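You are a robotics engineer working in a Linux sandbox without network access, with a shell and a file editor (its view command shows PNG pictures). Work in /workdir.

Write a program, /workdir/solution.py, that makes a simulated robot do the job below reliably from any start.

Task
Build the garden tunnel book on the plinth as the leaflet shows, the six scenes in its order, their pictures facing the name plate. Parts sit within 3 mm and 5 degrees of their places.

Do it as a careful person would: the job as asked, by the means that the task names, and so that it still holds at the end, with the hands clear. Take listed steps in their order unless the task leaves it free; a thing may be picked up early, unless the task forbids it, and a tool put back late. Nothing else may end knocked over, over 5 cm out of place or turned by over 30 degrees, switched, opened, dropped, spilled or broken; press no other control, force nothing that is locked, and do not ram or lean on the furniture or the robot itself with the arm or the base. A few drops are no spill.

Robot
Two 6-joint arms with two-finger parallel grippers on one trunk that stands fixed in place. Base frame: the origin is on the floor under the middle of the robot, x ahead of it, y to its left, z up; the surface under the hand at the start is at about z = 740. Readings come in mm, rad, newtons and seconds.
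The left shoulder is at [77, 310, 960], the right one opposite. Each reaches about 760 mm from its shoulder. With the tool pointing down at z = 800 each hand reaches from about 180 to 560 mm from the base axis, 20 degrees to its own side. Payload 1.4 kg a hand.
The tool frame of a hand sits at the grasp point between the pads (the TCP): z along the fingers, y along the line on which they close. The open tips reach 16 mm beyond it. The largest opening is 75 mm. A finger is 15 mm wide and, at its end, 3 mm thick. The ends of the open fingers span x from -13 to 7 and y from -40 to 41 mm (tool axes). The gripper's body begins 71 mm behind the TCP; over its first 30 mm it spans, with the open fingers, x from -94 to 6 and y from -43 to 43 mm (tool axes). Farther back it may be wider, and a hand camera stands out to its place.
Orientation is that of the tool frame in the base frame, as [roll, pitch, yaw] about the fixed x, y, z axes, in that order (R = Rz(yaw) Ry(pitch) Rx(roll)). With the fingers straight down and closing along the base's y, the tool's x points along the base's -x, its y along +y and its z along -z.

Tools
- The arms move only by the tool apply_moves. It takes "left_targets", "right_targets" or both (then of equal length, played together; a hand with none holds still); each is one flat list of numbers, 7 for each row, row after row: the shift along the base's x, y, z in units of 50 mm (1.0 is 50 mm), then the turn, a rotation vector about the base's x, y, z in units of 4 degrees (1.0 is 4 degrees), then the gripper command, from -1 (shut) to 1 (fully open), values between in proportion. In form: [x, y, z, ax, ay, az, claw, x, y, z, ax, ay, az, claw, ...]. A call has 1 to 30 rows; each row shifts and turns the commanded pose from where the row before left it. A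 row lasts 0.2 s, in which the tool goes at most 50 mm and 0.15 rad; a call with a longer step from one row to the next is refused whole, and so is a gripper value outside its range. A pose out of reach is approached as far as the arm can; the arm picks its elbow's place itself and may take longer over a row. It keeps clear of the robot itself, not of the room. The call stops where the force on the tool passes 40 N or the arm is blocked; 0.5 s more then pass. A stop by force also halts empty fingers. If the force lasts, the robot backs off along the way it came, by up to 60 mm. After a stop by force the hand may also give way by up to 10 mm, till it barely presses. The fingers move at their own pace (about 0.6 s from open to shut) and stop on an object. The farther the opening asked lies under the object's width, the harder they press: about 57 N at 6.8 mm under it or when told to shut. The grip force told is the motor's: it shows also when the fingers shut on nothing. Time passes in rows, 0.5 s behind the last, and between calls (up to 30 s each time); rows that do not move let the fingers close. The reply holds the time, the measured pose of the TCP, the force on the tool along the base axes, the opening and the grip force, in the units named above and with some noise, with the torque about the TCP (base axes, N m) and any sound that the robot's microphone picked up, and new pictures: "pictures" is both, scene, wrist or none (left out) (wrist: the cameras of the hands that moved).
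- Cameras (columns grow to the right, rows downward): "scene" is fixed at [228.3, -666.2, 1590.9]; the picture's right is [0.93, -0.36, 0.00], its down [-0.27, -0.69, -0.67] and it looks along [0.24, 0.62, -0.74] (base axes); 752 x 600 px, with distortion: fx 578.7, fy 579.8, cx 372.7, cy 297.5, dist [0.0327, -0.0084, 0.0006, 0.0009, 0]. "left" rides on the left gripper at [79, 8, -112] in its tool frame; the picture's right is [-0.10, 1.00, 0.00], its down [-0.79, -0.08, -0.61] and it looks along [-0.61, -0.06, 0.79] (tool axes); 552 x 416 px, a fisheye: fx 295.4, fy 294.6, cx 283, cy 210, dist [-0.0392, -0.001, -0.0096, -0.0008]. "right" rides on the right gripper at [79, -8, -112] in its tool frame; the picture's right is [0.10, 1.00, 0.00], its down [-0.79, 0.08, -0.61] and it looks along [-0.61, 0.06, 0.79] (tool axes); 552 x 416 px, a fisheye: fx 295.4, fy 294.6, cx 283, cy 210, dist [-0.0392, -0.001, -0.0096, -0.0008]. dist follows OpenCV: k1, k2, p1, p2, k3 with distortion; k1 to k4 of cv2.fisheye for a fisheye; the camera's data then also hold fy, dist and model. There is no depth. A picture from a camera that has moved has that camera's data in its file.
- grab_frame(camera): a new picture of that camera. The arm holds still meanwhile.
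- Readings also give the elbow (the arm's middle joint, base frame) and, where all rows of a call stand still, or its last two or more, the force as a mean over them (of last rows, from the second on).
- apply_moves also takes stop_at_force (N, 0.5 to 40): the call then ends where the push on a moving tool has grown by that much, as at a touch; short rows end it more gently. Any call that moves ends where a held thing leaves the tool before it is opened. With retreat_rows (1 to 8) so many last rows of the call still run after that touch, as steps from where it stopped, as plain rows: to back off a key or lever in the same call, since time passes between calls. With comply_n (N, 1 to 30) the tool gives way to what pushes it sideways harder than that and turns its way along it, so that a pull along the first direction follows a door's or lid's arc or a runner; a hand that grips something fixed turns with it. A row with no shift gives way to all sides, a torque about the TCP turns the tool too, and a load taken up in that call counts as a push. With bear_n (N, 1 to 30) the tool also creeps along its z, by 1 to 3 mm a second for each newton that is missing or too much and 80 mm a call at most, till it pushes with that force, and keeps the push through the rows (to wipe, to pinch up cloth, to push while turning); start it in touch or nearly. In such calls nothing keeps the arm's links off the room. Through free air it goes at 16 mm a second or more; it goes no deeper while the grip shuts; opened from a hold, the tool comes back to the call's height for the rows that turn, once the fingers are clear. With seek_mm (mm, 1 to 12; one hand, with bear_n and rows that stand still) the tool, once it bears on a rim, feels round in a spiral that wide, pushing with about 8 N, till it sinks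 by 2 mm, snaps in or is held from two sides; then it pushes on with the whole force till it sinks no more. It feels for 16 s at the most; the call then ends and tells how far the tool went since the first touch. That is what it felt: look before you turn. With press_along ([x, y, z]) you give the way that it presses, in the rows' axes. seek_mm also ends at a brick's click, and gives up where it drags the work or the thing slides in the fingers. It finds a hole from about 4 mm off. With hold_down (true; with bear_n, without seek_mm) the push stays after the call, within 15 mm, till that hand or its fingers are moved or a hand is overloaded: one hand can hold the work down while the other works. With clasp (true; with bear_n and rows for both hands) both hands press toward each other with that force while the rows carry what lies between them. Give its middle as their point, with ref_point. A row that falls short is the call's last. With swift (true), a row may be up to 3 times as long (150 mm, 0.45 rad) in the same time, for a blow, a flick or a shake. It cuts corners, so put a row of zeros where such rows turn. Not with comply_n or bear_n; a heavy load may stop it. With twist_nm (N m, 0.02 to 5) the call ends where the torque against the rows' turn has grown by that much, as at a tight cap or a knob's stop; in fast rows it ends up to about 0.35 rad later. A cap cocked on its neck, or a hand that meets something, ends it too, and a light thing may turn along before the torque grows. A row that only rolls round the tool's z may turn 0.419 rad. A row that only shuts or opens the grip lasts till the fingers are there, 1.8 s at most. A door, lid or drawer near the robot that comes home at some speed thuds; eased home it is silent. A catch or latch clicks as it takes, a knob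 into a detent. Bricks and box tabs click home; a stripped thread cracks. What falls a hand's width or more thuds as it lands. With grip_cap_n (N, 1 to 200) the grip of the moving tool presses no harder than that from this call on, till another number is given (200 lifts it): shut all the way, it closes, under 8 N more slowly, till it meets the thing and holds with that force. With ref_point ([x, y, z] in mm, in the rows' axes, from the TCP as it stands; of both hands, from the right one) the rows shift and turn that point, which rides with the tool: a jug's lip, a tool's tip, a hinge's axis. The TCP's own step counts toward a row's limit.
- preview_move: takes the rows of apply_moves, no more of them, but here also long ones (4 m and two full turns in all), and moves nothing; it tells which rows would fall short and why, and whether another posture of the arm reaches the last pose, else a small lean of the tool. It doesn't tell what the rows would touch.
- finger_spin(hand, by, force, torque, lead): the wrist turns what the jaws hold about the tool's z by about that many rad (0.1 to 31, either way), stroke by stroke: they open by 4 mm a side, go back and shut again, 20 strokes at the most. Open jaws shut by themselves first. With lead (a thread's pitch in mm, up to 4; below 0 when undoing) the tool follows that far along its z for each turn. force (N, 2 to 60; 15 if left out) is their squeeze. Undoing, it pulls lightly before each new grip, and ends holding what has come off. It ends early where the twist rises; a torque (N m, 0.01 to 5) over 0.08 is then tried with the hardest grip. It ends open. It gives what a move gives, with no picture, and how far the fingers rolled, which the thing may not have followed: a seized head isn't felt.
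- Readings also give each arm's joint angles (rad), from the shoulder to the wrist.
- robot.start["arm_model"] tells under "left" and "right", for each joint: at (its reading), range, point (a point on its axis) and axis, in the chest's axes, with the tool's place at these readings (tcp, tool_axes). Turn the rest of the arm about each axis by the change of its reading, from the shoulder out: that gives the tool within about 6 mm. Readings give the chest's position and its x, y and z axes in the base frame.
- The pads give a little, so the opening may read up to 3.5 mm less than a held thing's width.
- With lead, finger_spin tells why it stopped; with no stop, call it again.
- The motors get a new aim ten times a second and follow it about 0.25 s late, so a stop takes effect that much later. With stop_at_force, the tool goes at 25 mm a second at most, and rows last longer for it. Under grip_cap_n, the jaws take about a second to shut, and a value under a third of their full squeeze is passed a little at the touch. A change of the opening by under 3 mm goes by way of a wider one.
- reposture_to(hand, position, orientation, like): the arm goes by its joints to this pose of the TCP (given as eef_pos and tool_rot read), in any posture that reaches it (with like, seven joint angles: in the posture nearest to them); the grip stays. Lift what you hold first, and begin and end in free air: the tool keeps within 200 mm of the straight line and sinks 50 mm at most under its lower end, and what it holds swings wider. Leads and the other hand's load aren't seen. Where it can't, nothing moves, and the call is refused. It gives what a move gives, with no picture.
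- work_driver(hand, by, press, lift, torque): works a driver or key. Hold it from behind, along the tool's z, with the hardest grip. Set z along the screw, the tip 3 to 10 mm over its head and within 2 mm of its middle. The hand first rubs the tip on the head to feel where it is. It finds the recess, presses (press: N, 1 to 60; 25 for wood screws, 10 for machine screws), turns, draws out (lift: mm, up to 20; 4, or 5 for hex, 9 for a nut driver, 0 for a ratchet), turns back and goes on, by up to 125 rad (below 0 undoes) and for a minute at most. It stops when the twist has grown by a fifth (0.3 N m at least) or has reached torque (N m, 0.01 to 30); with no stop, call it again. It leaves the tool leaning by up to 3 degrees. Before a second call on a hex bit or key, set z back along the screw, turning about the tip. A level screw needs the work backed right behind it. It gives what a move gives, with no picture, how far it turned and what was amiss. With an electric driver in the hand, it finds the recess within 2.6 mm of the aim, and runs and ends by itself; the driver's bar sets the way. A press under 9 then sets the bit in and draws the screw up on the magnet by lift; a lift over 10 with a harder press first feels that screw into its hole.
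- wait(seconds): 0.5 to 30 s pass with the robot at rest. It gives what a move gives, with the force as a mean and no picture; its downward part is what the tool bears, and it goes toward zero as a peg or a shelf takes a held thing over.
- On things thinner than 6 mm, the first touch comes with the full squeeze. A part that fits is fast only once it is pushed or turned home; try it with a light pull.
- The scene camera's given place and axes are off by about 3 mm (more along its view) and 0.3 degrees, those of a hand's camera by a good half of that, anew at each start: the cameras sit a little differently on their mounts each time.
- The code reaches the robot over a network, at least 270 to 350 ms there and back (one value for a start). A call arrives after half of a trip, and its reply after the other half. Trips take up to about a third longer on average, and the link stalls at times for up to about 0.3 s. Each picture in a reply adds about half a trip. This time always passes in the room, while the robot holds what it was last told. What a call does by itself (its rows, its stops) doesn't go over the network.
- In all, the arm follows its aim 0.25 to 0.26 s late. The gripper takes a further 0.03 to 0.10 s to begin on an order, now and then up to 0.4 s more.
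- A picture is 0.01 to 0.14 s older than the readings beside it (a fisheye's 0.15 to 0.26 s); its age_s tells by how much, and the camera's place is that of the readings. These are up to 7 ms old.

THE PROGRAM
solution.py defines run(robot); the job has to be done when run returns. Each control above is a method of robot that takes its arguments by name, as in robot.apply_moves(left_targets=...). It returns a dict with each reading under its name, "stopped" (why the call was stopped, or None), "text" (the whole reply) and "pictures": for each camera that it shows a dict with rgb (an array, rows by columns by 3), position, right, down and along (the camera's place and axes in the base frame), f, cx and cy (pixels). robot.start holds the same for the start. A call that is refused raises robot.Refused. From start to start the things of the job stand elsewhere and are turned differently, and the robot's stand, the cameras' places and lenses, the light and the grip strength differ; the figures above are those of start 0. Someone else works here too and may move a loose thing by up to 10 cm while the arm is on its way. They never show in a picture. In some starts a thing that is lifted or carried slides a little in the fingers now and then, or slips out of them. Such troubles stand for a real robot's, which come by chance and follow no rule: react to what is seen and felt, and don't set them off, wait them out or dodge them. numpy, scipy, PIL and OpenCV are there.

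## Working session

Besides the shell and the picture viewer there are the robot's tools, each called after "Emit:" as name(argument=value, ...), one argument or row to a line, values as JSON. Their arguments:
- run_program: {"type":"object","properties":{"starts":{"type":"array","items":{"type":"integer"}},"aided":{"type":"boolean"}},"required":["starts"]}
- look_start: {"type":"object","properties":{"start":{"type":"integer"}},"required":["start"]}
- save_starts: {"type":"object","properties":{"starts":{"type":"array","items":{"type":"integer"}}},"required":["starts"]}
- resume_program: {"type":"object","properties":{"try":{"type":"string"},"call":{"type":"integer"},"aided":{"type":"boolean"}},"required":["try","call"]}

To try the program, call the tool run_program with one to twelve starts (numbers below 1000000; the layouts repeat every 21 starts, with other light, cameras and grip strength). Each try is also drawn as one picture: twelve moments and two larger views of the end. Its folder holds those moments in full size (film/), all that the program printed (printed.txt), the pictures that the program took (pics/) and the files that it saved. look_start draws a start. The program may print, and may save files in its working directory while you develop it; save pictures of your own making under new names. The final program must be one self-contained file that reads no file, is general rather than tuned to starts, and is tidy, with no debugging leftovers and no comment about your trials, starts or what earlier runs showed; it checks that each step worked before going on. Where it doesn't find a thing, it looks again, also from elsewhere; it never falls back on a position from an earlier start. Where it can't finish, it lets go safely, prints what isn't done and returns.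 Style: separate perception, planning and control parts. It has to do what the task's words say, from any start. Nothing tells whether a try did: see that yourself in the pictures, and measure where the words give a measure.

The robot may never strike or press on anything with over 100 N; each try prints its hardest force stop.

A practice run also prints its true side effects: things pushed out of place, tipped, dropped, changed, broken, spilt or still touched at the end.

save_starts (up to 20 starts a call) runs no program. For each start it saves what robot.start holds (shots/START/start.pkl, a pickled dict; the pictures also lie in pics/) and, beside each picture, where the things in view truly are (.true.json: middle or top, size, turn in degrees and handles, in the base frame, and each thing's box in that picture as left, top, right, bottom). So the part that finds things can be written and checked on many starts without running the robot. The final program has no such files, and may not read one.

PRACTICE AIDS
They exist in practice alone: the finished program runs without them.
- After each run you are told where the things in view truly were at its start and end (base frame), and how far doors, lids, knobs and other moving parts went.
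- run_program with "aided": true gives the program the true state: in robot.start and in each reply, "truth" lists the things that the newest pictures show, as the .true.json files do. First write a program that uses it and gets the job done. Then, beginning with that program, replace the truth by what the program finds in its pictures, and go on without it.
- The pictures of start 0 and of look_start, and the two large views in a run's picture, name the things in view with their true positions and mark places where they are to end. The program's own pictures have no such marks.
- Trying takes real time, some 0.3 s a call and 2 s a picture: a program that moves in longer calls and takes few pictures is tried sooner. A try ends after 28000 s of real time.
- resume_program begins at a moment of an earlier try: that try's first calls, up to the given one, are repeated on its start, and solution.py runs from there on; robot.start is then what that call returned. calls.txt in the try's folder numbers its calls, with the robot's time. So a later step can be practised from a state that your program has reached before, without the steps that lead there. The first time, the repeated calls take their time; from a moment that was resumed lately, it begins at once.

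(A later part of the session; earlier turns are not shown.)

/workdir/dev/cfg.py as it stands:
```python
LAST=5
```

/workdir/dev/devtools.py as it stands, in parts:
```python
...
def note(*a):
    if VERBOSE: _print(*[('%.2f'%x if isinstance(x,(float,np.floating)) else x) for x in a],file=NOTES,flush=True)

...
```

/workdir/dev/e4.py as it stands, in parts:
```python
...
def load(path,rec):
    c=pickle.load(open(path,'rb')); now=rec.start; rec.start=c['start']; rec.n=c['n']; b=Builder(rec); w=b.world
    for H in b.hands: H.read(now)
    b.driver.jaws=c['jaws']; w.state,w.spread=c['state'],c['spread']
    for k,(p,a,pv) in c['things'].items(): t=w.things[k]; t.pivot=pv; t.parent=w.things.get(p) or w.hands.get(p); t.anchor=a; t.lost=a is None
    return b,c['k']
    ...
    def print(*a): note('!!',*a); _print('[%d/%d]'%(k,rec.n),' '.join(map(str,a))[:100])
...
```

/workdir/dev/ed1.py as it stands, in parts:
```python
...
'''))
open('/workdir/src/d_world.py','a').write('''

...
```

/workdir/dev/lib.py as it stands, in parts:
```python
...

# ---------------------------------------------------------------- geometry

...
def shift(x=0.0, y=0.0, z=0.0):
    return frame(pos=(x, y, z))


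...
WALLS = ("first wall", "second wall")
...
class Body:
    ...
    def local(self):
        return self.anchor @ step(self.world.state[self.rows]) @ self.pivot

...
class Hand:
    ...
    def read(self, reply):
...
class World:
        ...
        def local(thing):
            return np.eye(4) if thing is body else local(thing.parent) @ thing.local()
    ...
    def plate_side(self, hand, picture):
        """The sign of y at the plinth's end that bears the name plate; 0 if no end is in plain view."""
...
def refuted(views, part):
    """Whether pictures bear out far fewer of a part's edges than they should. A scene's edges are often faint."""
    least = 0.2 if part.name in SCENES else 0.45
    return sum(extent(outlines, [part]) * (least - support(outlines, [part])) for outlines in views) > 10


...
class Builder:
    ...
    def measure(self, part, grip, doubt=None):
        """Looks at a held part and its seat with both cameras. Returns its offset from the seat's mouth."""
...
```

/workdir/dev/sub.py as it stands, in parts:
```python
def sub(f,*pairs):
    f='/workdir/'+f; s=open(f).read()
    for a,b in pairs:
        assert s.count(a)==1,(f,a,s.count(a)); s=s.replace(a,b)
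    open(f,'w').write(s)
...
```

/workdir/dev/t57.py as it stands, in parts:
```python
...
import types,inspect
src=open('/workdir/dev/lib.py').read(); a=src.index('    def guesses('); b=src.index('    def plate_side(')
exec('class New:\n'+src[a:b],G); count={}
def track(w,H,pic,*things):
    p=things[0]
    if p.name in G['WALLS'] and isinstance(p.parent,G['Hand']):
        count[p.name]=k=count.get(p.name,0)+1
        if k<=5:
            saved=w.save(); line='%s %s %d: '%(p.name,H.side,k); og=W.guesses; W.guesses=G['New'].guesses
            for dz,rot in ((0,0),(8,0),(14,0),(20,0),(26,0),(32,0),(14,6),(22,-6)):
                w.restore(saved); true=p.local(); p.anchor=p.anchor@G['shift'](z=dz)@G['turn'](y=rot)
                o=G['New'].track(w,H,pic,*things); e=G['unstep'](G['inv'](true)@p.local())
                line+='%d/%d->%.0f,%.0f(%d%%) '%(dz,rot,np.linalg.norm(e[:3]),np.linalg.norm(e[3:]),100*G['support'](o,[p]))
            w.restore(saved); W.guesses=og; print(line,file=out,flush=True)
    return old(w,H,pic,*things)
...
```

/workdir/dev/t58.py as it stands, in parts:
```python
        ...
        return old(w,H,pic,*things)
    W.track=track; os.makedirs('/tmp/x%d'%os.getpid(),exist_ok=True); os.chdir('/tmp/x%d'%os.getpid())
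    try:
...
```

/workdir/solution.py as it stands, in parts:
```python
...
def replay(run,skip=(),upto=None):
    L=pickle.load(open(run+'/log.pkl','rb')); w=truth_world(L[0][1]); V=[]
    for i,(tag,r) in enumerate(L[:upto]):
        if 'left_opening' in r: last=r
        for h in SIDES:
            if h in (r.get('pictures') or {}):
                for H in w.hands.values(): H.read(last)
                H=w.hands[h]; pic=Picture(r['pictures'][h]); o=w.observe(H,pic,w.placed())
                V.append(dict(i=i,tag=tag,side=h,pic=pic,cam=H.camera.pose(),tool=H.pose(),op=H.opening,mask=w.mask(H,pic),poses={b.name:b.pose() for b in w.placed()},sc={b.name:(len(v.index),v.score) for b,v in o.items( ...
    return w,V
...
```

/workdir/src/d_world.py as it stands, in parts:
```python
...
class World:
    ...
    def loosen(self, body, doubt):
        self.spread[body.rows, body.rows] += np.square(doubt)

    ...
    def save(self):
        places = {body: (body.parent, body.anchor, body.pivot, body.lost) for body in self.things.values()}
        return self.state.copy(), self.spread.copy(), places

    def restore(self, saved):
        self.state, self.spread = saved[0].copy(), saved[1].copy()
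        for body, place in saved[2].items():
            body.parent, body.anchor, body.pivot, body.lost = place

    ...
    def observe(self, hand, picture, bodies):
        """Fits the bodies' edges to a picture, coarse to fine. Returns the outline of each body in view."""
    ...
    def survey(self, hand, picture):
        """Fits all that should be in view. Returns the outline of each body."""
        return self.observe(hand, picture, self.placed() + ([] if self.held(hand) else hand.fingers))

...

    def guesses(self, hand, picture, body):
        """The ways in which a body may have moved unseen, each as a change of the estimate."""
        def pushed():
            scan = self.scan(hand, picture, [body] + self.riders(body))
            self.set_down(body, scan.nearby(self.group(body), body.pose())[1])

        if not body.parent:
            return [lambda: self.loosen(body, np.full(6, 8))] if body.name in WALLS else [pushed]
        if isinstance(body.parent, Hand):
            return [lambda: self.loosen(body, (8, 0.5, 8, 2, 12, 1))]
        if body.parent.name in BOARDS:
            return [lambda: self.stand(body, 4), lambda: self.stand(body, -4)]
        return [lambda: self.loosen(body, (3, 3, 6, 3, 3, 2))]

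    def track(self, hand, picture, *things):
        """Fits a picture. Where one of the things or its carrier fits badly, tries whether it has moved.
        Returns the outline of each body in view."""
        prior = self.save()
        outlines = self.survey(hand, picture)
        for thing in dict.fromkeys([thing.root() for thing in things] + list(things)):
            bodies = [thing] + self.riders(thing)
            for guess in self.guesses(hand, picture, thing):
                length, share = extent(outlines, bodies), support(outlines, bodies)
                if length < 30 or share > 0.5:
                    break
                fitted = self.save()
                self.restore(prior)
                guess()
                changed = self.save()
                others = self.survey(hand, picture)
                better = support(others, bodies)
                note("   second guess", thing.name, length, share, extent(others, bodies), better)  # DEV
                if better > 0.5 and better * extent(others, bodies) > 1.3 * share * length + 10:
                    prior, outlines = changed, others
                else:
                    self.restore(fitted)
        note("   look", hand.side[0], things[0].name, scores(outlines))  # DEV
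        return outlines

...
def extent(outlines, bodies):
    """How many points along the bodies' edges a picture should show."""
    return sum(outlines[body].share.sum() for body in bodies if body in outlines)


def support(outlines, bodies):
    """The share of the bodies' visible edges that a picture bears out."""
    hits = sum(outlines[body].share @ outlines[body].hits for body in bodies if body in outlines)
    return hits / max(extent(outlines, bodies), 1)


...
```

```bash
cd /workdir; cat > dev/t60.py <<'EOF'
import pickle,glob,numpy as np
R=[r for f in sorted(glob.glob('/workdir/runs/*/slides.pkl')) for r in pickle.load(open(f,'rb'))]
def kind(r): return 'wall' if 'wall' in r['name'] else r['name'] if r['name'] in ('roof','crest') else 'card'
for K in ('wall','card','roof','crest'):
  for own in (True,False):
    W=[r for r in R if kind(r)==K and r['own']==own]
    print(K,'own' if own else 'other',len(W),'time/hyp %.2f'%np.mean([r['t']/len(r['h']) for r in W]))
    for flat in (0,2):
      for c in (0.3,0.5):
        for margin in (8,15):
            line=''
            for s in ((0,7,14,21,28) if K=='wall' else (0,7,14)):
                ok=wrong=0
                for r in W:
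                    h=r['h']; ds=[d for d in h if d<=s and d!=3.5 and d>=s-35]
                    sc={d:h[d][flat+1]-c*h[d][flat]+(margin if d==s else 0) for d in ds}
                    b=max(sc,key=sc.get); e=abs(h[b][4]-h[0][4])
                    ok+=e<3.5; wrong+=(e>abs(h[s][4]-h[0][4])+2)
                line+=' s%d: %3d%% (worse %d)'%(s,100*ok/len(W),wrong)
            print('  flat' if flat else '  all ',c,margin,line)
EOF
python dev/t60.py
```

```text
wall own 107 time/hyp 0.06
  all  0.3 8  s0: 100% (worse 0) s7:  98% (worse 0) s14:  97% (worse 0) s21:  97% (worse 0) s28:  97% (worse 0)
  all  0.3 15  s0: 100% (worse 0) s7:  97% (worse 0) s14:  97% (worse 0) s21:  97% (worse 0) s28:  96% (worse 0)
  all  0.5 8  s0: 100% (worse 0) s7: 100% (worse 0) s14: 100% (worse 0) s21:  99% (worse 0) s28:  99% (worse 0)
  all  0.5 15  s0: 100% (worse 0) s7:  99% (worse 0) s14:  99% (worse 0) s21:  98% (worse 0) s28:  97% (worse 0)
  flat 0.3 8  s0:  99% (worse 1) s7:  99% (worse 0) s14:  98% (worse 0) s21:  98% (worse 0) s28:  98% (worse 0)
  flat 0.3 15  s0:  99% (worse 1) s7:  98% (worse 0) s14:  98% (worse 0) s21:  97% (worse 0) s28:  97% (worse 0)
  flat 0.5 8  s0: 100% (worse 0) s7: 100% (worse 0) s14: 100% (worse 0) s21:  98% (worse 0) s28:  98% (worse 0)
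  flat 0.5 15  s0: 100% (worse 0) s7:  99% (worse 0) s14:  98% (worse 0) s21:  98% (worse 0) s28:  96% (worse 0)
wall other 87 time/hyp 0.05
  all  0.3 8  s0: 100% (worse 0) s7:  71% (worse 0) s14:  75% (worse 0) s21:  78% (worse 0) s28:  78% (worse 0)
  all  0.3 15  s0: 100% (worse 0) s7:  65% (worse 0) s14:  70% (worse 0) s21:  78% (worse 0) s28:  78% (worse 0)
  all  0.5 8  s0: 100% (worse 0) s7:  71% (worse 0) s14:  83% (worse 0) s21:  85% (worse 0) s28:  85% (worse 0)
  all  0.5 15  s0: 100% (worse 0) s7:  65% (worse 0) s14:  80% (worse 0) s21:  85% (worse 0) s28:  85% (worse 0)
  flat 0.3 8  s0: 100% (worse 0) s7:  81% (worse 0) s14:  88% (worse 0) s21:  85% (worse 0) s28:  89% (worse 0)
  flat 0.3 15  s0: 100% (worse 0) s7:  49% (worse 0) s14:  62% (worse 0) s21:  67% (worse 0) s28:  73% (worse 0)
  flat 0.5 8  s0: 100% (worse 0) s7:  81% (worse 0) s14:  82% (worse 0) s21:  86% (worse 0) s28:  87% (worse 0)
  flat 0.5 15  s0: 100% (worse 0) s7:  52% (worse 0) s14:  56% (worse 0) s21:  66% (worse 0) s28:  70% (worse 0)
card own 262 time/hyp 0.03
  all  0.3 8  s0:  98% (worse 3) s7:  48% (worse 1) s14:  78% (worse 0)
  all  0.3 15  s0:  99% (worse 2) s7:  16% (worse 1) s14:  63% (worse 0)
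  all  0.5 8  s0:  98% (worse 5) s7:  46% (worse 1) s14:  79% (worse 0)
  all  0.5 15  s0:  99% (worse 2) s7:  17% (worse 1) s14:  62% (worse 0)
  flat 0.3 8  s0:  97% (worse 6) s7:  46% (worse 3) s14:  69% (worse 1)
  flat 0.3 15  s0:  99% (worse 2) s7:  11% (worse 0) s14:  46% (worse 0)
  flat 0.5 8  s0:  97% (worse 6) s7:  45% (worse 1) s14:  70% (worse 0)
  flat 0.5 15  s0:  99% (worse 1) s7:  11% (worse 0) s14:  45% (worse 0)
card other 220 time/hyp 0.03
  all  0.3 8  s0: 100% (worse 0) s7:  87% (worse 1) s14:  89% (worse 1)
  all  0.3 15  s0: 100% (worse 0) s7:  85% (worse 0) s14:  84% (worse 0)
  all  0.5 8  s0: 100% (worse 0) s7:  89% (worse 9) s14:  88% (worse 1)
  all  0.5 15  s0: 100% (worse 0) s7:  85% (worse 1) s14:  85% (worse 1)
  flat 0.3 8  s0: 100% (worse 0) s7:  85% (worse 3) s14:  84% (worse 3)
  flat 0.3 15  s0: 100% (worse 0) s7:  80% (worse 1) s14:  80% (worse 0)
  flat 0.5 8  s0: 100% (worse 0) s7:  85% (worse 7) s14:  85% (worse 2)
  flat 0.5 15  s0: 100% (worse 0) s7:  80% (worse 4) s14:  80% (worse 0)
roof own 48 time/hyp 0.07
  all  0.3 8  s0: 100% (worse 0) s7: 100% (worse 0) s14: 100% (worse 0)
  all  0.3 15  s0: 100% (worse 0) s7: 100% (worse 0) s14: 100% (worse 0)
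  all  0.5 8  s0: 100% (worse 0) s7: 100% (worse 0) s14: 100% (worse 0)
  all  0.5 15  s0: 100% (worse 0) s7: 100% (worse 0) s14: 100% (worse 0)
  flat 0.3 8  s0: 100% (worse 0) s7: 100% (worse 0) s14: 100% (worse 0)
  flat 0.3 15  s0: 100% (worse 0) s7: 100% (worse 0) s14: 100% (worse 0)
  flat 0.5 8  s0: 100% (worse 0) s7: 100% (worse 0) s14: 100% (worse 0)
  flat 0.5 15  s0: 100% (worse 0) s7: 100% (worse 0) s14: 100% (worse 0)
roof other 40 time/hyp 0.07
  all  0.3 8  s0: 100% (worse 0) s7: 100% (worse 0) s14: 100% (worse 0)
  all  0.3 15  s0: 100% (worse 0) s7: 100% (worse 0) s14: 100% (worse 0)
  all  0.5 8  s0: 100% (worse 0) s7: 100% (worse 0) s14: 100% (worse 0)
  all  0.5 15  s0: 100% (worse 0) s7: 100% (worse 0) s14: 100% (worse 0)
  flat 0.3 8  s0: 100% (worse 0) s7: 100% (worse 0) s14: 100% (worse 0)
  flat 0.3 15  s0: 100% (worse 0) s7: 100% (worse 0) s14: 100% (worse 0)
  flat 0.5 8  s0: 100% (worse 0) s7: 100% (worse 0) s14: 100% (worse 0)
  flat 0.5 15  s0: 100% (worse 0) s7: 100% (worse 0) s14: 100% (worse 0)
crest own 48 time/hyp 0.01
  all  0.3 8  s0: 100% (worse 0) s7:  27% (worse 0) s14:  66% (worse 0)
  all  0.3 15  s0: 100% (worse 0) s7:   2% (worse 0) s14:  18% (worse 0)
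  all  0.5 8  s0: 100% (worse 0) s7:  18% (worse 0) s14:  52% (worse 0)
  all  0.5 15  s0: 100% (worse 0) s7:   0% (worse 0) s14:  14% (worse 0)
  flat 0.3 8  s0: 100% (worse 0) s7:  10% (worse 1) s14:  16% (worse 0)
  flat 0.3 15  s0: 100% (worse 0) s7:   0% (worse 0) s14:   8% (worse 0)
  flat 0.5 8  s0: 100% (worse 0) s7:   4% (worse 0) s14:  12% (worse 0)
  flat 0.5 15  s0: 100% (worse 0) s7:   0% (worse 0) s14:   4% (worse 0)
crest other 41 time/hyp 0.02
  all  0.3 8  s0: 100% (worse 0) s7: 100% (worse 0) s14: 100% (worse 0)
  all  0.3 15  s0: 100% (worse 0) s7:  87% (worse 0) s14:  92% (worse 0)
  all  0.5 8  s0: 100% (worse 0) s7: 100% (worse 0) s14: 100% (worse 0)
  all  0.5 15  s0: 100% (worse 0) s7:  90% (worse 0) s14:  95% (worse 0)
  flat 0.3 8  s0: 100% (worse 0) s7:  60% (worse 0) s14:  58% (worse 0)
  flat 0.3 15  s0: 100% (worse 0) s7:  19% (worse 0) s14:  19% (worse 0)
  flat 0.5 8  s0: 100% (worse 0) s7:  58% (worse 0) s14:  51% (worse 0)
  flat 0.5 15  s0: 100% (worse 0) s7:  19% (worse 0) s14:  19% (worse 0)
```

```bash
cd /workdir; for d in runs/02[0-9]_* runs/03*; do echo "$(basename $d): $(grep -v '^$' $d/printed.txt | cut -c1-90 | head -8 | tr '\n' ';')"; done | cut -c1-420
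```

```text
020_start81: [4/72] INJECT drop second wall 0.0;[4/74] the second wall has slipped out;
020_start82: [3/43] INJECT drop first wall 0.5;[3/45] the first wall has slipped out;[3/86] cannot find: first wall;[3/86] NOT DONE ['first wall', 'second wall', 'blue', 'yellow', 'green', 'purple', 'pink',;
020_start83: [1/16] the plinth has been moved;[3/44] INJECT drop first wall 0.1;[3/46] the first wall has slipped out;[3/87] cannot find: first wall;[3/87] NOT DONE ['first wall', 'second wall', 'blue', 'yellow', 'green', 'purple', 'pink',;
020_start84: [4/75] INJECT drop second wall 0.0;[4/77] the second wall has slipped out;
020_start85: [3/42] INJECT drop first wall 0.1;[3/44] the first wall has slipped out;[3/83] cannot find: first wall;[3/83] NOT DONE ['first wall', 'second wall', 'blue', 'yellow', 'green', 'purple', 'pink',;
020_start87: [4/72] INJECT drop second wall 0.1;[4/74] the second wall has slipped out;[4/113] cannot find: second wall;[4/113] NOT DONE ['second wall', 'blue', 'yellow', 'green', 'purple', 'pink', 'cream', 'ro;
020_start88: [3/42] INJECT drop first wall 0.0;[3/44] the first wall has slipped out;
020_start89: [1/16] the plinth has been moved;[3/48] INJECT drop first wall 0.0;[3/50] the first wall has slipped out;[3/89] cannot find: first wall;[3/89] NOT DONE ['first wall', 'second wall', 'blue', 'yellow', 'green', 'purple', 'pink',;
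020_start90: [3/42] INJECT drop first wall 0.0;[3/44] the first wall has slipped out;
020_start91: [3/42] INJECT drop first wall 0.1;[3/44] the first wall has slipped out;[3/85] cannot find: first wall;[3/85] NOT DONE ['first wall', 'second wall', 'blue', 'yellow', 'green', 'purple', 'pink',;
021_start101: 
022_start82: [3/43] INJECT drop first wall 0.5;[3/45] the first wall has slipped out;
023_start102: [3/42] INJECT drop first wall 0.0;[3/44] the first wall has slipped out;[3/52] the first wall has been moved;[3/57] the first wall is not where it was;[3/57] NOT DONE ['first wall', 'second wall', 'blue', 'yellow', 'green', 'purple', 'pink',;
023_start103: [4/73] INJECT drop second wall 0.2;[4/75] the second wall has slipped out;
023_start104: [4/72] INJECT drop second wall 0.0;[4/74] the second wall has slipped out;
023_start105: [4/76] INJECT drop second wall 0.2;[4/78] the second wall has slipped out;[4/83] the second wall is not where it was;[4/88] the second wall is not where it was;[4/88] NOT DONE ['second wall', 'blue', 'yellow', 'green', 'purple', 'pink', 'cream', 'roo;
023_start106: [3/41] INJECT drop first wall 0.3;[3/43] the first wall has slipped out;[3/46] no hand has reached both the first wall and its place;[3/46] no hand has reached both the first wall and its place;[3/46] NOT DONE ['first wall', 'second wall', 'blue', 'yellow', 'green', 'purple', 'pink',;
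023_start107: [4/110] INJECT drop second wall 0.3;[4/112] the second wall has slipped out;
023_start108: [4/68] INJECT drop second wall 0.0;[4/70] the second wall has slipped out;[4/73] no hand has reached both the second wall and its place;[4/73] no hand has reached both the second wall and its place;[4/73] NOT DONE ['second wall', 'blue', 'yellow', 'green', 'purple', 'pink', 'cream', 'roo;
023_start109: [4/72] INJECT drop second wall 0.1;[4/74] the second wall has slipped out;[4/77] no hand has reached both the second wall and its place;[4/77] no hand has reached both the second wall and its place;[4/77] NOT DONE ['second wall', 'blue', 'yellow', 'green', 'purple', 'pink', 'cream', 'roo;
023_start83: [3/42] INJECT drop first wall 0.1;[3/44] the first wall has slipped out;
023_start85: [3/43] INJECT drop first wall 0.1;[3/45] the first wall has slipped out;
023_start89: [3/44] INJECT drop first wall 0.0;[3/46] the first wall has slipped out;[3/51] no hand has reached both the first wall and its place;[3/51] no hand has reached both the first wall and its place;[3/51] NOT DONE ['first wall', 'second wall', 'blue', 'yellow', 'green', 'purple', 'pink',;
023_start91: [3/41] INJECT drop first wall 0.1;[3/43] the first wall has slipped out;
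024_start110: [11/300] INJECT drop roof 0.0 [ 433. -276.  886.];[11/302] the roof has slipped out;
024_start111: [4/88] the second wall has not gone in;[11/328] INJECT drop roof 0.0 [ 453. -338.  876.];[11/330] the roof has slipped out;
024_start112: [11/289] INJECT drop roof 1.0 [325.   8. 878.];[11/291] the roof has slipped out;
024_start113: [11/297] INJECT drop roof 0.9 [332. -20. 882.];[11/299] the roof has slipped out;[11/350] cannot find: roof;[11/399] cannot find: roof;[11/399] NOT DONE ['roof', 'crest'];
024_start114: [1/16] the plinth has been moved;[11/303] INJECT drop roof 0.45 [ 429. -191.  894.];[11/305] the roof has slipped out;[11/322] the right arm has stopped: stopped in row 5 (right hand): the held thing left the;
024_start115: [11/308] INJECT drop roof 0.6 [ 337. -101.  887.];[11/310] the roof has slipped out;[11/361] cannot find: roof;[11/410] cannot find: roof;[11/410] NOT DONE ['roof', 'crest'];
024_start116: [11/321] INJECT drop roof 0.6 [373. -29. 886.];[11/323] the roof has slipped out;[11/345] the fingers have missed the roof;[11/353] the fingers have missed the roof;[11/353] NOT DONE ['roof', 'crest'];
024_start117: [11/306] the right arm has stopped: stopped in row 5 (right hand): the held thing left the;
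024_start118: [11/313] INJECT drop roof 0.3 [ 463. -239.  878.];[11/315] the roof has slipped out;
024_start119: [11/306] INJECT drop roof 0.15 [ 474. -235.  885.];[11/308] the roof has slipped out;
024_start120: [11/301] INJECT drop roof 0.45 [ 434. -145.  877.];[11/303] the roof has slipped out;
024_start121: [11/301] INJECT drop roof 0.0 [ 417. -385.  886.];[11/303] the roof has slipped out;
025_start113: [1/16] the plinth has been moved;[11/305] INJECT drop roof 0.9 [331. -23. 885.];
026_start122: 
026_start123: [3/41] the left arm has stopped: stopped in row 4 (left hand): the held thing left the too;[3/46] no hand has reached both the first wall and its place;[3/46] no hand has reached both the first wall and its place;[3/46] no hand has reached both the first wall and its place;[3/46] no hand has reached both the first wall and its place;[3/46] no hand has reached both the first wall and its place;[3/46] NOT
026_start124: 
026_start125: 
026_start126: 
026_start127: 
026_start128: 
026_start129: [4/84] the second wall has not gone in;
026_start130: 
026_start131: 
026_start132: 
026_start133: 
027_start113: [11/292] INJECT drop roof 0.9 [333. -23. 885.];[11/294] the roof has slipped out;
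028_start113: [11/290] INJECT wrong estimate;[11/297] the roof has shifted in the fingers and has to go back;[11/319] the roof is not seated;[11/320] the roof has not gone back to where it was;
029_start134: the second wall has not gone in;
030_start135: 
030_start136: the first wall has not gone in;the second wall has slid down in the fingers;the right arm has stopped: stopped in row 2 (right hand): the held thing left the tool; th;the right arm has stopped: stopped in row 2 (right hand): the held thing left the tool; th;
030_start137: 
030_start138: 
030_start139: 
030_start140: the right arm has stopped: stopped in row 4 (right hand): the held thing left the tool; th;
030_start141: the plinth has been moved;the first wall has not gone in;the left arm has stopped: stopped in row 4 (left hand): the held thing left the tool; the ;cannot find: pink;cannot find: pink;cannot find: pink;cannot find: pink;cannot find: pink;
030_start142: 
030_start143: the first wall has not gone in;
030_start144: the right hand has not got to its place;
030_start145: 
030_start146: the second wall has not gone in;
031_start136: [1/25] the left arm has stopped: stopped in row 12 (left hand): the held thing left the to;[1/27] the plinth has been moved;
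```

```bash
cd /workdir; cat > dev/t59.py <<'EOF'
import pickle,glob,numpy as np
R=[r for f in sorted(glob.glob('/workdir/runs/031*/slides.pkl')) for r in pickle.load(open(f,'rb'))]
W=[r for r in R if 'wall' in r['name'] and r['own']]
for r in W[:60]:
    h=r['h']
    print(r['run'][-3:],r['name'][:3],'own' if r['own'] else 'oth',r['k'],'dz %.1f'%r['dz'],' | '.join('%g: %d/%d z%.0f'%(d,h[d][1],h[d][0],h[d][4]) for d in (-28,-14,-7,0,3.5,7,14,21,28)))
EOF
python dev/t59.py; diff <(python - <<'EOF'
import glob
print(''.join(open(f).read() for f in sorted(glob.glob('/workdir/dev/src_v6/*.py'))))
EOF
) <(python - <<'EOF'
import glob
print(''.join(open(f).read() for f in sorted(glob.glob('/workdir/src/*.py'))))
EOF
) | head -150; cat dev/build.py; cat dev/e4.py
```

```text
136 fir own 1 dz 0.6 -28: 9/144 z-28 | -14: 7/185 z-14 | -7: 12/201 z-7 | 0: 65/167 z1 | 3.5: 64/166 z1 | 7: 9/139 z7 | 14: 0/109 z14 | 21: 1/87 z21 | 28: 0/76 z28
136 fir own 2 dz 0.0 -28: 21/230 z-28 | -14: 31/201 z-14 | -7: 26/175 z-7 | 0: 63/141 z0 | 3.5: 63/138 z0 | 7: 25/119 z7 | 14: 22/98 z14 | 21: 23/74 z21 | 28: 12/66 z28
136 fir own 3 dz 0.1 -28: 108/283 z-27 | -14: 118/250 z-13 | -7: 127/226 z-7 | 0: 168/193 z0 | 3.5: 166/191 z0 | 7: 114/166 z8 | 14: 94/145 z14 | 21: 84/119 z21 | 28: 67/108 z28
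136 fir own 5 dz -0.2 -28: 88/245 z-27 | -14: 124/250 z-14 | -7: 139/224 z-7 | 0: 173/191 z0 | 3.5: 168/190 z1 | 7: 119/161 z8 | 14: 98/142 z13 | 21: 90/117 z21 | 28: 77/108 z28
136 fir own 7 dz -0.0 -28: 20/167 z-28 | -14: 97/218 z-14 | -7: 142/231 z-8 | 0: 171/191 z-0 | 3.5: 171/190 z0 | 7: 115/163 z8 | 14: 97/140 z14 | 21: 88/115 z21 | 28: 74/105 z27
136 fir own 9 dz -0.0 -28: 22/169 z-28 | -14: 93/218 z-14 | -7: 116/201 z-8 | 0: 174/193 z-0 | 3.5: 172/191 z0 | 7: 117/163 z8 | 14: 100/141 z14 | 21: 91/119 z21 | 28: 73/108 z28
136 fir own 11 dz 0.1 -28: 24/168 z-28 | -14: 36/150 z-14 | -7: 50/133 z-8 | 0: 98/116 z0 | 3.5: 93/112 z0 | 7: 42/89 z8 | 14: 28/67 z14 | 21: 23/52 z21 | 28: 17/47 z28
136 fir own 13 dz -0.2 -28: 25/156 z-28 | -14: 34/142 z-14 | -7: 51/129 z-7 | 0: 135/162 z-0 | 3.5: 129/157 z0 | 7: 47/91 z8 | 14: 57/89 z15 | 21: 39/70 z21 | 28: 17/44 z28
136 sec own 1 dz 0.2 -28: 11/142 z-28 | -14: 9/176 z-14 | -7: 12/210 z-7 | 0: 68/150 z0 | 3.5: 66/141 z1 | 7: 37/108 z7 | 14: 6/111 z14 | 21: 5/97 z21 | 28: 22/45 z29
136 sec own 2 dz 0.0 -28: 52/220 z-28 | -14: 27/184 z-14 | -7: 23/165 z-7 | 0: 76/130 z0 | 3.5: 72/124 z0 | 7: 37/100 z8 | 14: 9/73 z14 | 21: 8/57 z21 | 28: 2/48 z28
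136 sec own 3 dz 0.2 -28: 61/246 z-28 | -14: 51/211 z-14 | -7: 70/186 z-7 | 0: 103/161 z0 | 3.5: 105/162 z0 | 7: 57/127 z8 | 14: 39/107 z14 | 21: 32/89 z21 | 28: 15/74 z28
136 sec own 5 dz -0.3 -28: 92/242 z-28 | -14: 109/243 z-14 | -7: 116/202 z-7 | 0: 147/179 z-0 | 3.5: 153/182 z-0 | 7: 97/150 z8 | 14: 57/106 z14 | 21: 50/88 z21 | 28: 40/72 z28
136 sec own 7 dz -0.1 -28: 22/164 z-28 | -14: 95/220 z-14 | -7: 127/209 z-6 | 0: 158/182 z-0 | 3.5: 157/181 z0 | 7: 89/143 z7 | 14: 56/106 z14 | 21: 48/88 z21 | 28: 42/74 z28
136 sec own 9 dz 0.0 -28: 23/164 z-28 | -14: 94/222 z-14 | -7: 82/174 z-7 | 0: 122/150 z-0 | 3.5: 122/149 z0 | 7: 71/125 z7 | 14: 46/95 z14 | 21: 25/64 z21 | 28: 17/49 z28
136 sec own 11 dz -0.3 -28: 28/162 z-28 | -14: 34/150 z-14 | -7: 57/130 z-7 | 0: 94/121 z-1 | 3.5: 93/120 z-0 | 7: 46/100 z7 | 14: 26/78 z14 | 21: 24/61 z21 | 28: 17/52 z28
136 sec own 13 dz -0.3 -28: 23/160 z-28 | -14: 37/149 z-14 | -7: 59/127 z-7 | 0: 115/141 z-0 | 3.5: 145/171 z-0 | 7: 95/150 z7 | 14: 56/106 z14 | 21: 45/82 z21 | 28: 37/69 z28
623c623
<     pass
---
>     """The only kind of body whose edges count where the gripper covers the picture."""
648c648,649
<         self.camera.put(self, inv(self.reading) @ Picture(start["pictures"][side]).pose, (1.5, 1.5, 1.5, 0.2, 0.2, 0.2))
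---
>         mount = inv(self.reading) @ Picture(start["pictures"][side]).pose
>         self.camera.put(self, mount, (1.5, 1.5, 1.5, 0.2, 0.2, 0.2))
950c951,952
<         free = ~self.mask(hand, picture)[rows, columns] & (cast(self.solids(), camera, points / far[:, None])[0] > far - 3)
---
>         depth, _ = cast(self.solids(), camera, points / far[:, None])
>         free = ~self.mask(hand, picture)[rows, columns] & (depth > far - 3)
971a974,979
> def refuted(views, part):
>     """Whether pictures bear out far fewer of a part's edges than they should. A scene's edges are often faint."""
>     least = 0.2 if part.name in SCENES else 0.45
>     return sum(extent(outlines, [part]) * (least - support(outlines, [part])) for outlines in views) > 10
> 
> 
985a994
>     ease: float = 3.5                  # the same as they leave
993a1003,1006
>     @property
>     def parting(self):
>         return self.width + 2 * self.ease
> 
1018c1031
<         return [Handle(shift(z=11.5), 24, 11, 12)]
---
>         return [Handle(shift(z=9), 24, 13, 12)]
1020c1033
<     return [Handle(shift(3.5, 0, 72) @ turn(z=90), 15, 28, 8)] + fallen
---
>     return [Handle(shift(3.5, 0, 52) @ turn(z=90), 15, 48, 8, ease=8)] + fallen
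1136c1149,1150
<     return min(points[:, 2].min() - TABLE, distance_to([body for body in world.placed() if body not in spared], points))
---
>     bodies = [body for body in world.placed() if body not in spared]
>     return min(points[:, 2].min() - TABLE, distance_to(bodies, points))
1142c1156,1157
<     ways = [(handle, tilt) for handle in handles_of(part) if (pose @ handle.pose)[2, 2] > 0.6 for tilt in handle.tilts]
---
>     upward = [handle for handle in handles_of(part) if (pose @ handle.pose)[2, 2] > 0.6]
>     ways = [(handle, tilt) for handle in upward for tilt in handle.tilts]
1149,1150c1164,1165
<             low = seat.pose() @ grip.held
<             if room_at(hand, low) < ROOM or clearance(world, apply(low, hand_points(hand, handle.width + 7)), [part]) < 1.5:
---
>             low, points = seat.pose() @ grip.held, hand_points(hand, handle.parting)
>             if room_at(hand, low) < ROOM or clearance(world, apply(low, points), [part]) < 1.5:
1489,1491c1504,1514
<         """Takes a picture to update the estimate. Returns how well it bears out the body and its carrier."""
<         outlines, root = self.world.track(hand, self.driver.snap(hand), body, *others), body.root()
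<         return support(outlines, [root] + self.world.riders(root))
---
>         """Takes a picture to update the estimate. Returns the outline of each body in view."""
>         return self.world.track(hand, self.driver.snap(hand), body, *others)
> 
>     def sight(self, hand, body):
>         """Looks at a body. Returns how well the picture bears out its carrier and all that stands on that."""
>         return support(self.look(hand, body), [body.root()] + self.world.riders(body.root()))
> 
>     def verify(self, part, views):
>         if refuted(views, part):
>             part.forget()
>             raise Trouble(f"the {part.name} is not to be seen where it was put")
1572a1596
>         roof, crest, views = *self.parts[-2:], []
1577c1601
<                 self.world.track(hand, picture, *self.parts[-2:])
---
>                 views.append(self.world.track(hand, picture, roof, crest))
1579c1603,1605
<         self.fit(self.parts[-1])
---
>         self.verify(roof, views)
>         self.verify(crest, views)
>         self.fit(crest)
1591c1617
<         if self.look(hand, body) < 0.35:
---
>         if self.sight(hand, body) < 0.35:
1704c1730
<         if self.look(hand, self.plinth) < 0.4:
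---
>         if self.sight(hand, self.plinth) < 0.4:
1715c1741,1742
<         if part.parent in self.hands and not self.grip.reaches(self.grip.seat, 12):
---
>         grip = self.grip
>         if part.parent in self.hands and (grip.seat is self.homes[part] or not grip.reaches(grip.seat, 12)):
1744,1745c1771
<         for hand in (self.world.other(grip.hand), grip.hand):
<             self.look(hand, part, *carriers)
---
>         views = [self.look(hand, part, *carriers) for hand in (self.world.other(grip.hand), grip.hand)]
1746a1773,1775
>         if refuted(views, part) and seat is not self.homes[part]:
>             grip.seat = self.homes[part]
>             raise Trouble(f"the {part.name} has shifted in the fingers and has to go back")
1759a1789,1790
>             if legs > 1 and grip.handle.below > 20:   # it can have slid far without dropping out
>                 self.look(hand, part)
1779c1810
<         self.driver.set_jaws(hand, grip.handle.width + 7)
---
>         self.driver.set_jaws(hand, grip.handle.parting)
1782c1813
<         self.look(self.world.other(hand), part)
---
>         self.verify(part, [self.look(self.world.other(hand), part)])
"""build.py [experiment.py]: concatenates src into dev/lib.py and solution.py"""
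import sys,glob,re
src=''.join(open(f).read() for f in sorted(glob.glob('/workdir/src/[a-z]_*.py')))
open('/workdir/dev/lib.py','w').write(src)
if len(sys.argv)>1:
    if sys.argv[1]=='final': out=''.join(l for l in src.splitlines(True) if not l.rstrip().endswith('# DEV'))
    else: out=src+'\n\n'+'\n\n'.join(open(f).read() for f in sys.argv[1:])
    open('/workdir/solution.py','w').write(out)
def dump(b,rec,k):
    w=b.world; nm=lambda x:getattr(x,'name',getattr(x,'side',None))
    pickle.dump(dict(k=k,n=rec.n,state=w.state,spread=w.spread,jaws=b.driver.jaws,start=b.start,things={k:(nm(t.parent),t.anchor,t.pivot) for k,t in w.things.items()}),open('%02d.ck'%k,'wb'))
def load(path,rec):
    c=pickle.load(open(path,'rb')); now=rec.start; rec.start=c['start']; rec.n=c['n']; b=Builder(rec); w=b.world
    for H in b.hands: H.read(now)
    b.driver.jaws=c['jaws']; w.state,w.spread=c['state'],c['spread']
    for k,(p,a,pv) in c['things'].items(): t=w.things[k]; t.pivot=pv; t.parent=w.things.get(p) or w.hands.get(p); t.anchor=a; t.lost=a is None
    return b,c['k']
def record_views(rec):
    VV={}
    def snapshot(w,H): return dict(cam=H.camera.pose(),tool=H.pose(),poses={b.name:b.pose() for b in w.placed()},held={b.name:b.parent.side for b in w.placed() if hasattr(b.parent,'side')},parents={b.name:getattr(b.parent,'name',None) for b in w.placed()},
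        grip={'%s%d'%(h.side,k):b.pose() for h in w.hands.values() for k,b in enumerate([h]+h.fingers)},errors=w.state[H.rows].copy(),foot=w.state[H.foot.rows].copy(),joints=H.joints.copy())
    def hook(name):
        old=getattr(World,name)
        def f(w,H,pic,*a):
            i=len(rec.log)-1
            if i not in VV: VV[i]=dict(i=i,n=rec.n,tag=rec.tag,side=H.side,before=snapshot(w,H),mask=np.packbits(w.mask(H,pic)))
            r=old(w,H,pic,*a); VV[i].update(snapshot(w,H)); return r
        setattr(World,name,f)
    for n in ('survey','track','discover'): hook(n)
    return VV
RESUME=None; LAST=99; SETUP=None
def run(robot):
    global NOTES,print
    NOTES=open('notes.txt','w'); k=0
    def print(*a): note('!!',*a); _print('[%d/%d]'%(k,rec.n),' '.join(map(str,a))[:100])
    rec=Rec(robot); VV=record_views(rec)
    b,first=load(RESUME,rec) if RESUME else (Builder(rec),0)
    if SETUP: SETUP(b,rec)
    try:
        try:
            for k,task in list(enumerate(b.steps()))[first:LAST]:
                note('== step',k,'call',rec.n,'t',rec.last['time_s'],'real',round(time.time()-rec.t0),'cpu',round(time.process_time())); dump(b,rec,k); rec.tag=k
                b.attempt(task)
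        except Trouble: print('NOT DONE',b.undone())
        if LAST==99: b.withdraw()
    finally:
        pickle.dump(rec.log,open('log.pkl','wb')); pickle.dump(list(VV.values()),open('views.pkl','wb'))
        for t in b.world.placed(): note(t.name,unstep(t.pose()))
```

```bash
cd /workdir; cat > dev/ed5.py <<'EOF'
from sub import sub
sub('/workdir/src/d_world.py',
('''    def guesses(self, hand, picture, body):
''','''    def follow_slide(self, hand, picture, wall):
        """Tries whether a held wall has slid down, which its upright edges do not tell."""
        def slide(far):
            wall.anchor = wall.anchor @ shift(z=-far)
            self.loosen(wall, (0, 0, 2, 0, 0, 0))

        saved, merits = self.save(), {}
        for far in range(0, 36, 7):
            slide(far)
            outlines = self.observe(hand, picture, [wall])
            merits[far] = extent(outlines, [wall]) * (support(outlines, [wall]) - 0.5) + 12 * (far == 0)
            self.restore(saved)
        far = max(merits, key=merits.get)
        if far:
            note("   slid", far, *merits.values())  # DEV
            slide(far)

    def guesses(self, hand, picture, body):
'''),
('''        prior = self.save()
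        outlines = self.survey(hand, picture)
        for thing in dict''','''        if things[0].name in WALLS and things[0].parent is hand:
            self.follow_slide(hand, picture, things[0])
        prior = self.save()
        outlines = self.survey(hand, picture)
        for thing in dict'''))
EOF
cd dev && python ed5.py; cd ..; python dev/build.py; sed -i "s/a=src.index('    def guesses(')/a=src.index('    def follow_slide(')/; s/og=W.guesses; W.guesses=G\['New'\].guesses/og=W.guesses; W.guesses=G['New'].guesses; W.follow_slide=G['New'].follow_slide/; s/if k<=5:/if k<=5 and H is p.parent:/" dev/t57.py; time python dev/t57.py 031_start136
```

```text
Traceback (most recent call last):
  File "/workdir/dev/ed5.py", line 2, in <module>
    sub('/workdir/src/d_world.py',
    ~~~^^^^^^^^^^^^^^^^^^^^^^^^^^^
  File "/workdir/dev/sub.py", line 2, in sub
    f='/workdir/'+f; s=open(f).read()
                       ~~~~^^^
FileNotFoundError: [Errno 2] No such file or directory: '/workdir//workdir/src/d_world.py'
Traceback (most recent call last):
  File "/workdir/dev/t57.py", line 12, in <module>
    src=open('/workdir/dev/lib.py').read(); a=src.index('    def follow_slide('); b=src.index('    def plate_side(')
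                                              ~~~~~~~~~^^^^^^^^^^^^^^^^^^^^^^^^^
ValueError: substring not found

real	0m0.508s
user	0m0.522s
sys	0m0.104s
```

```bash
cd /workdir; sed -i "s#/workdir/src/d_world.py#src/d_world.py#" dev/ed5.py; python dev/ed5.py; python dev/build.py; time python dev/t57.py 031_start136
```

```text
first wall left 1: 0/0->1,0(38%) 8/0->1,0(38%) 14/0->1,0(38%) 20/0->1,0(38%) 26/0->1,0(39%) 32/0->1,1(39%) 14/6->4,3(39%) 22/-6->23,6(2%) 
first wall left 2: 0/0->0,0(44%) 8/0->0,0(45%) 14/0->0,0(45%) 20/0->20,0(23%) 26/0->0,0(45%) 32/0->0,0(46%) 14/6->15,6(29%) 22/-6->23,6(20%) 
first wall left 3: 0/0->0,0(87%) 8/0->0,0(86%) 14/0->0,0(87%) 20/0->0,0(87%) 26/0->0,0(87%) 32/0->0,0(87%) 14/6->15,6(69%) 22/-6->23,6(58%) 
first wall left 5: 0/0->1,0(90%) 8/0->1,0(90%) 14/0->1,0(90%) 20/0->1,0(90%) 26/0->1,0(90%) 32/0->1,0(89%) 14/6->15,6(72%) 22/-6->23,6(61%) 
second wall left 1: 0/0->1,1(49%) 8/0->3,2(66%) 14/0->1,1(48%) 20/0->1,1(47%) 26/0->26,2(48%) 32/0->32,2(52%) 14/6->16,6(46%) 22/-6->23,6(3%) 
second wall left 2: 0/0->0,0(58%) 8/0->0,0(58%) 14/0->0,0(58%) 20/0->0,0(58%) 26/0->0,0(58%) 32/0->0,0(58%) 14/6->15,6(33%) 22/-6->23,6(8%) 
second wall left 3: 0/0->1,0(64%) 8/0->1,0(65%) 14/0->1,0(65%) 20/0->1,0(65%) 26/0->1,0(65%) 32/0->1,0(65%) 14/6->15,6(31%) 22/-6->23,6(18%) 
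second wall left 5: 0/0->1,0(82%) 8/0->1,0(81%) 14/0->1,0(81%) 20/0->1,0(81%) 26/0->1,0(82%) 32/0->1,0(82%) 14/6->15,6(51%) 22/-6->8,6(53%) 
real	2m0.886s
user	3m6.686s
sys	0m0.:00s
```

```bash
cd /workdir; cat > dev/t61.py <<'EOF'
# at the first measure of each wall: corrupt the in-hand estimate, then run both looks as measure() would
import sys,pickle,os,io,contextlib,numpy as np
d='/workdir/runs/'+sys.argv[1]; L=pickle.load(open(d+'/log.pkl','rb'))
class Fake:
    Refused=Exception; start=L[0][1]; i=0
    def __getattr__(s,k):
        def f(**kw):
            s.i+=1; assert L[s.i][1]['call']==k; return L[s.i][1]
        return f
G={}; exec(open(d+'/solution.py').read(),G); fk=Fake(); W=G['World']; old=W.track; out=sys.stdout
src=open('/workdir/dev/lib.py').read(); a=src.index('    def follow_slide('); b=src.index('    def plate_side(')
V={}
body=src[a:b]
for name,subs in dict(own=[],both=[('things[0].parent is hand','isinstance(things[0].parent,Hand)')],
    loose=[('things[0].parent is hand','isinstance(things[0].parent,Hand)'),('(0, 0, 2, 0, 0, 0)','(3, 0, 3, 0, 5, 0)')],
    looseown=[('(0, 0, 2, 0, 0, 0)','(3, 0, 3, 0, 5, 0)')]).items():
    t=body
    for x,y in subs: assert x in t; t=t.replace(x,y)
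    exec('class New:\n'+t,G); V[name]=G['New']
done=set(); pend={}
def track(w,H,pic,*things):
    p=things[0]
    if p.name in G['WALLS'] and isinstance(p.parent,G['Hand']) and len(things)>1 and p.name not in done:
        if H is not p.parent: pend['s']=w.save(); pend['v']=(H,pic)
        else:
            o=old(w,H,pic,*things); done.add(p.name); after=w.save(); true=p.local(); og=W.guesses
            for name,N in V.items():
                W.guesses=N.guesses; W.follow_slide=N.follow_slide; line='%s %-8s: '%(p.name[:3],name)
                for dx,dz,rot in ((0,0,0),(0,14,0),(0,28,0),(0,14,6),(0,22,-6),(5,10,12),(-5,20,-12),(0,0,15)):
                    w.restore(pend['s']); p.anchor=p.anchor@G['shift'](dx,0,dz)@G['turn'](y=rot)
                    vs=[N.track(w,*v,*things) for v in (pend['v'],(H,pic))]; e=G['unstep'](G['inv'](true)@p.local())
                    line+='%d/%d->%.0f,%.0f%s '%(dz,rot,np.linalg.norm(e[:3]),np.linalg.norm(e[3:]),'R' if G['refuted'](vs,p) else '')
                print(line,file=out,flush=True)
            w.restore(after); W.guesses=og; return o
    return old(w,H,pic,*things)
if 'refuted' not in G: exec(src[src.index('def refuted('):src.index('# ------',src.index('def refuted('))],G)
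W.track=track; os.makedirs('/tmp/x%d'%os.getpid(),exist_ok=True); os.chdir('/tmp/x%d'%os.getpid()); G['LAST']=5
with contextlib.redirect_stdout(io.StringIO()): G['run'](fk)
EOF
export OMP_NUM_THREADS=1 OPENBLAS_NUM_THREADS=1; (python dev/t61.py 031_start136 > /tmp/a.txt 2>&1; python dev/t61.py 026_start124 >> /tmp/a.txt 2>&1) & (python dev/t61.py 026_start122 > /tmp/b.txt 2>&1; python dev/t61.py 026_start125 >> /tmp/b.txt 2>&1); wait; cat /tmp/a.txt /tmp/b.txt
```

```text
fir own     : 0/0->0,0 14/0->0,0 28/0->0,0 14/6->1,0 22/-6->3,1 10/12->2,0 20/-12->19,1 0/15->0,0 
fir both    : 0/0->0,0 14/0->0,0 28/0->0,0 14/6->0,0 22/-6->0,0 10/12->0,0 20/-12->0,0 0/15->0,0 
fir loose   : 0/0->0,0 14/0->0,0 28/0->0,0 14/6->0,0 22/-6->0,0 10/12->0,0 20/-12->0,0 0/15->0,0 
fir looseown: 0/0->0,0 14/0->0,0 28/0->0,0 14/6->0,0 22/-6->0,0 10/12->0,0 20/-12->0,0 0/15->0,0 
sec own     : 0/0->0,0 14/0->0,0 28/0->0,0 14/6->0,0 22/-6->0,0 10/12->0,0 20/-12->0,0 0/15->0,0 
sec both    : 0/0->0,0 14/0->0,0 28/0->0,0 14/6->0,0 22/-6->0,0 10/12->0,0 20/-12->0,0 0/15->0,0 
sec loose   : 0/0->0,0 14/0->0,0 28/0->0,0 14/6->0,0 22/-6->0,0 10/12->2,3 20/-12->0,0 0/15->0,0 
sec looseown: 0/0->0,0 14/0->0,0 28/0->0,0 14/6->0,0 22/-6->0,0 10/12->0,0 20/-12->0,0 0/15->0,0 
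fir own     : 0/0->0,0 14/0->0,0 28/0->1,0 14/6->0,0 22/-6->0,0 10/12->0,0 20/-12->0,0 0/15->1,1 
fir both    : 0/0->0,0 14/0->0,0 28/0->0,0 14/6->1,1 22/-6->0,0 10/12->0,0 20/-12->0,0 0/15->61,15R 
fir loose   : 0/0->0,0 14/0->0,0 28/0->0,0 14/6->0,0 22/-6->0,0 10/12->1,1 20/-12->0,0 0/15->1,1 
fir looseown: 0/0->0,0 14/0->0,0 28/0->1,0 14/6->0,0 22/-6->0,0 10/12->0,0 20/-12->0,0 0/15->1,1 
sec own     : 0/0->0,0 14/0->0,0 28/0->0,0 14/6->2,1 22/-6->3,1 10/12->2,0 20/-12->0,0 0/15->0,0 
sec both    : 0/0->0,0 14/0->0,0 28/0->0,0 14/6->0,0 22/-6->0,0 10/12->2,0 20/-12->1,1 0/15->0,0 
sec loose   : 0/0->0,0 14/0->0,0 28/0->0,0 14/6->0,0 22/-6->0,0 10/12->0,0 20/-12->0,0 0/15->0,0 
sec looseown: 0/0->0,0 14/0->1,1 28/0->1,1 14/6->1,1 22/-6->1,1 10/12->0,0 20/-12->2,1 0/15->0,0 
fir own     : 0/0->0,0 14/0->1,0 28/0->1,0 14/6->0,0 22/-6->1,0 10/12->0,0 20/-12->1,0 0/15->0,0 
fir both    : 0/0->0,0 14/0->1,0 28/0->1,0 14/6->0,0 22/-6->1,0 10/12->0,0 20/-12->1,0 0/15->0,0 
fir loose   : 0/0->0,0 14/0->1,0 28/0->0,0 14/6->0,0 22/-6->1,0 10/12->0,0 20/-12->0,0 0/15->0,0 
fir looseown: 0/0->0,0 14/0->1,0 28/0->1,0 14/6->0,0 22/-6->1,0 10/12->0,0 20/-12->1,0 0/15->0,0 
sec own     : 0/0->0,0 14/0->0,0 28/0->0,0 14/6->1,0 22/-6->3,1 10/12->2,0 20/-12->6,1 0/15->0,0 
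sec both    : 0/0->0,0 14/0->0,0 28/0->0,0 14/6->0,0 22/-6->0,0 10/12->0,0 20/-12->0,0 0/15->0,0 
sec loose   : 0/0->0,0 14/0->0,0 28/0->0,0 14/6->0,0 22/-6->0,0 10/12->0,0 20/-12->0,0 0/15->0,0 
sec looseown: 0/0->0,0 14/0->0,0 28/0->0,0 14/6->0,0 22/-6->0,0 10/12->0,0 20/-12->0,0 0/15->0,0 
fir own     : 0/0->0,0 14/0->0,0 28/0->0,0 14/6->1,0 22/-6->4,1 10/12->1,0 20/-12->6,1 0/15->0,0 
fir both    : 0/0->0,0 14/0->0,0 28/0->0,0 14/6->0,0 22/-6->0,0 10/12->0,0 20/-12->0,0 0/15->0,0 
fir loose   : 0/0->0,0 14/0->0,0 28/0->0,0 14/6->0,0 22/-6->0,0 10/12->0,0 20/-12->0,0 0/15->0,0 
fir looseown: 0/0->0,0 14/0->0,0 28/0->0,0 14/6->0,0 22/-6->0,0 10/12->0,0 20/-12->0,0 0/15->0,0 
sec own     : 0/0->0,0 14/0->2,1 28/0->2,1 14/6->3,1 22/-6->2,1 10/12->18,13 20/-12->3,1 0/15->18,14R 
sec both    : 0/0->0,0 14/0->1,1 28/0->1,1 14/6->3,2 22/-6->2,1 10/12->18,13 20/-12->3,1 0/15->18,14R 
sec loose   : 0/0->0,0 14/0->2,1 28/0->2,1 14/6->2,1 22/-6->0,0 10/12->4,5 20/-12->2,1 0/15->18,14R 
sec looseown: 0/0->0,0 14/0->2,1 28/0->2,1 14/6->2,1 22/-6->2,1 10/12->2,1 20/-12->3,1 0/15->18,14R 
```

```bash
cd /workdir; sed -i 's/self.loosen(wall, (0, 0, 2, 0, 0, 0))/self.loosen(wall, (3, 0, 3, 0, 5, 0))/' src/d_world.py; : > dev/cfg.py; python dev/build.py dev/devtools.py dev/e4.py dev/cfg.py; python -c "import ast;ast.parse(open('solution.py').read())"
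```

```text
(no output)
```

Emit:
run_program(
  starts=[147],
)

```text
start 147: the program ran to its end; ended at 743 s after 412 calls; force stops 0; side effects: none; picture: runs/032_start147/film.png
truly, at the start (base frame, mm): weighted plinth middle [371.0, -4.0, 753.0], turned 120.0 degrees; grooved wall middle [535.0, 379.0, 799.0], turned -90.0 degrees; grooved wall middle [535.0, 324.0, 799.0], turned -90.0 degrees; blue sky scene middle [604.0, 207.0, 786.0], turned -90.0 degrees; yellow cottage scene middle [516.0, 208.0, 786.0], turned -90.0 degrees; green fence scene middle [472.0, 208.0, 786.0], turned -90.0 degrees; purple vine scene middle [481.0, -215.0, 786.0], turned -77.0 degrees; pink blossom scene middle [560.0, 208.0, 786.0], turned -90.0 degrees; cream arch scene middle [545.0, -200.0, 786.0], turned -77.0 degrees; pergola roof middle [468.0, -382.0, 760.0], turned 116.0 degrees; gold crest middle [620.0, -315.0, 772.0], turned -77.0 degrees; board for walls and scenes middle [535.0, 278.0, 751.0], turned -90.0 degrees; board for roof and scenes middle [542.0, -274.0, 750.0], turned -77.0 degrees
truly, at the end (base frame, mm): weighted plinth middle [328.0, 2.0, 753.0], turned 131.0 degrees; grooved wall middle [296.0, 40.0, 802.0], turned -50.0 degrees; grooved wall middle [360.0, -36.0, 802.0], turned 130.0 degrees; blue sky scene middle [297.0, -23.0, 803.0], turned 130.0 degrees; yellow cottage scene middle [309.0, -13.0, 803.0], turned 131.0 degrees; green fence scene middle [322.0, -4.0, 803.0], turned 131.0 degrees; purple vine scene middle [334.0, 6.0, 803.0], turned 130.0 degrees; pink blossom scene middle [347.0, 17.0, 803.0], turned 131.0 degrees; cream arch scene middle [359.0, 28.0, 803.0], turned 131.0 degrees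; pergola roof middle [329.0, 2.0, 853.0], turned 131.0 degrees; gold crest middle [328.0, 3.0, 871.0], turned 131.0 degrees; board for walls and scenes middle [535.0, 278.0, 751.0], turned -90.0 degrees; board for roof and scenes middle [542.0, -275.0, 750.0], turned -77.0 degrees
[9/246] the left hand has not got to its place
[11/323] the fingers have missed the roof
[11/330] the fingers have missed the roof
[11/340] the right arm has stopped: stopped in row 1 (right hand): the held thing left the tool; the commande
```

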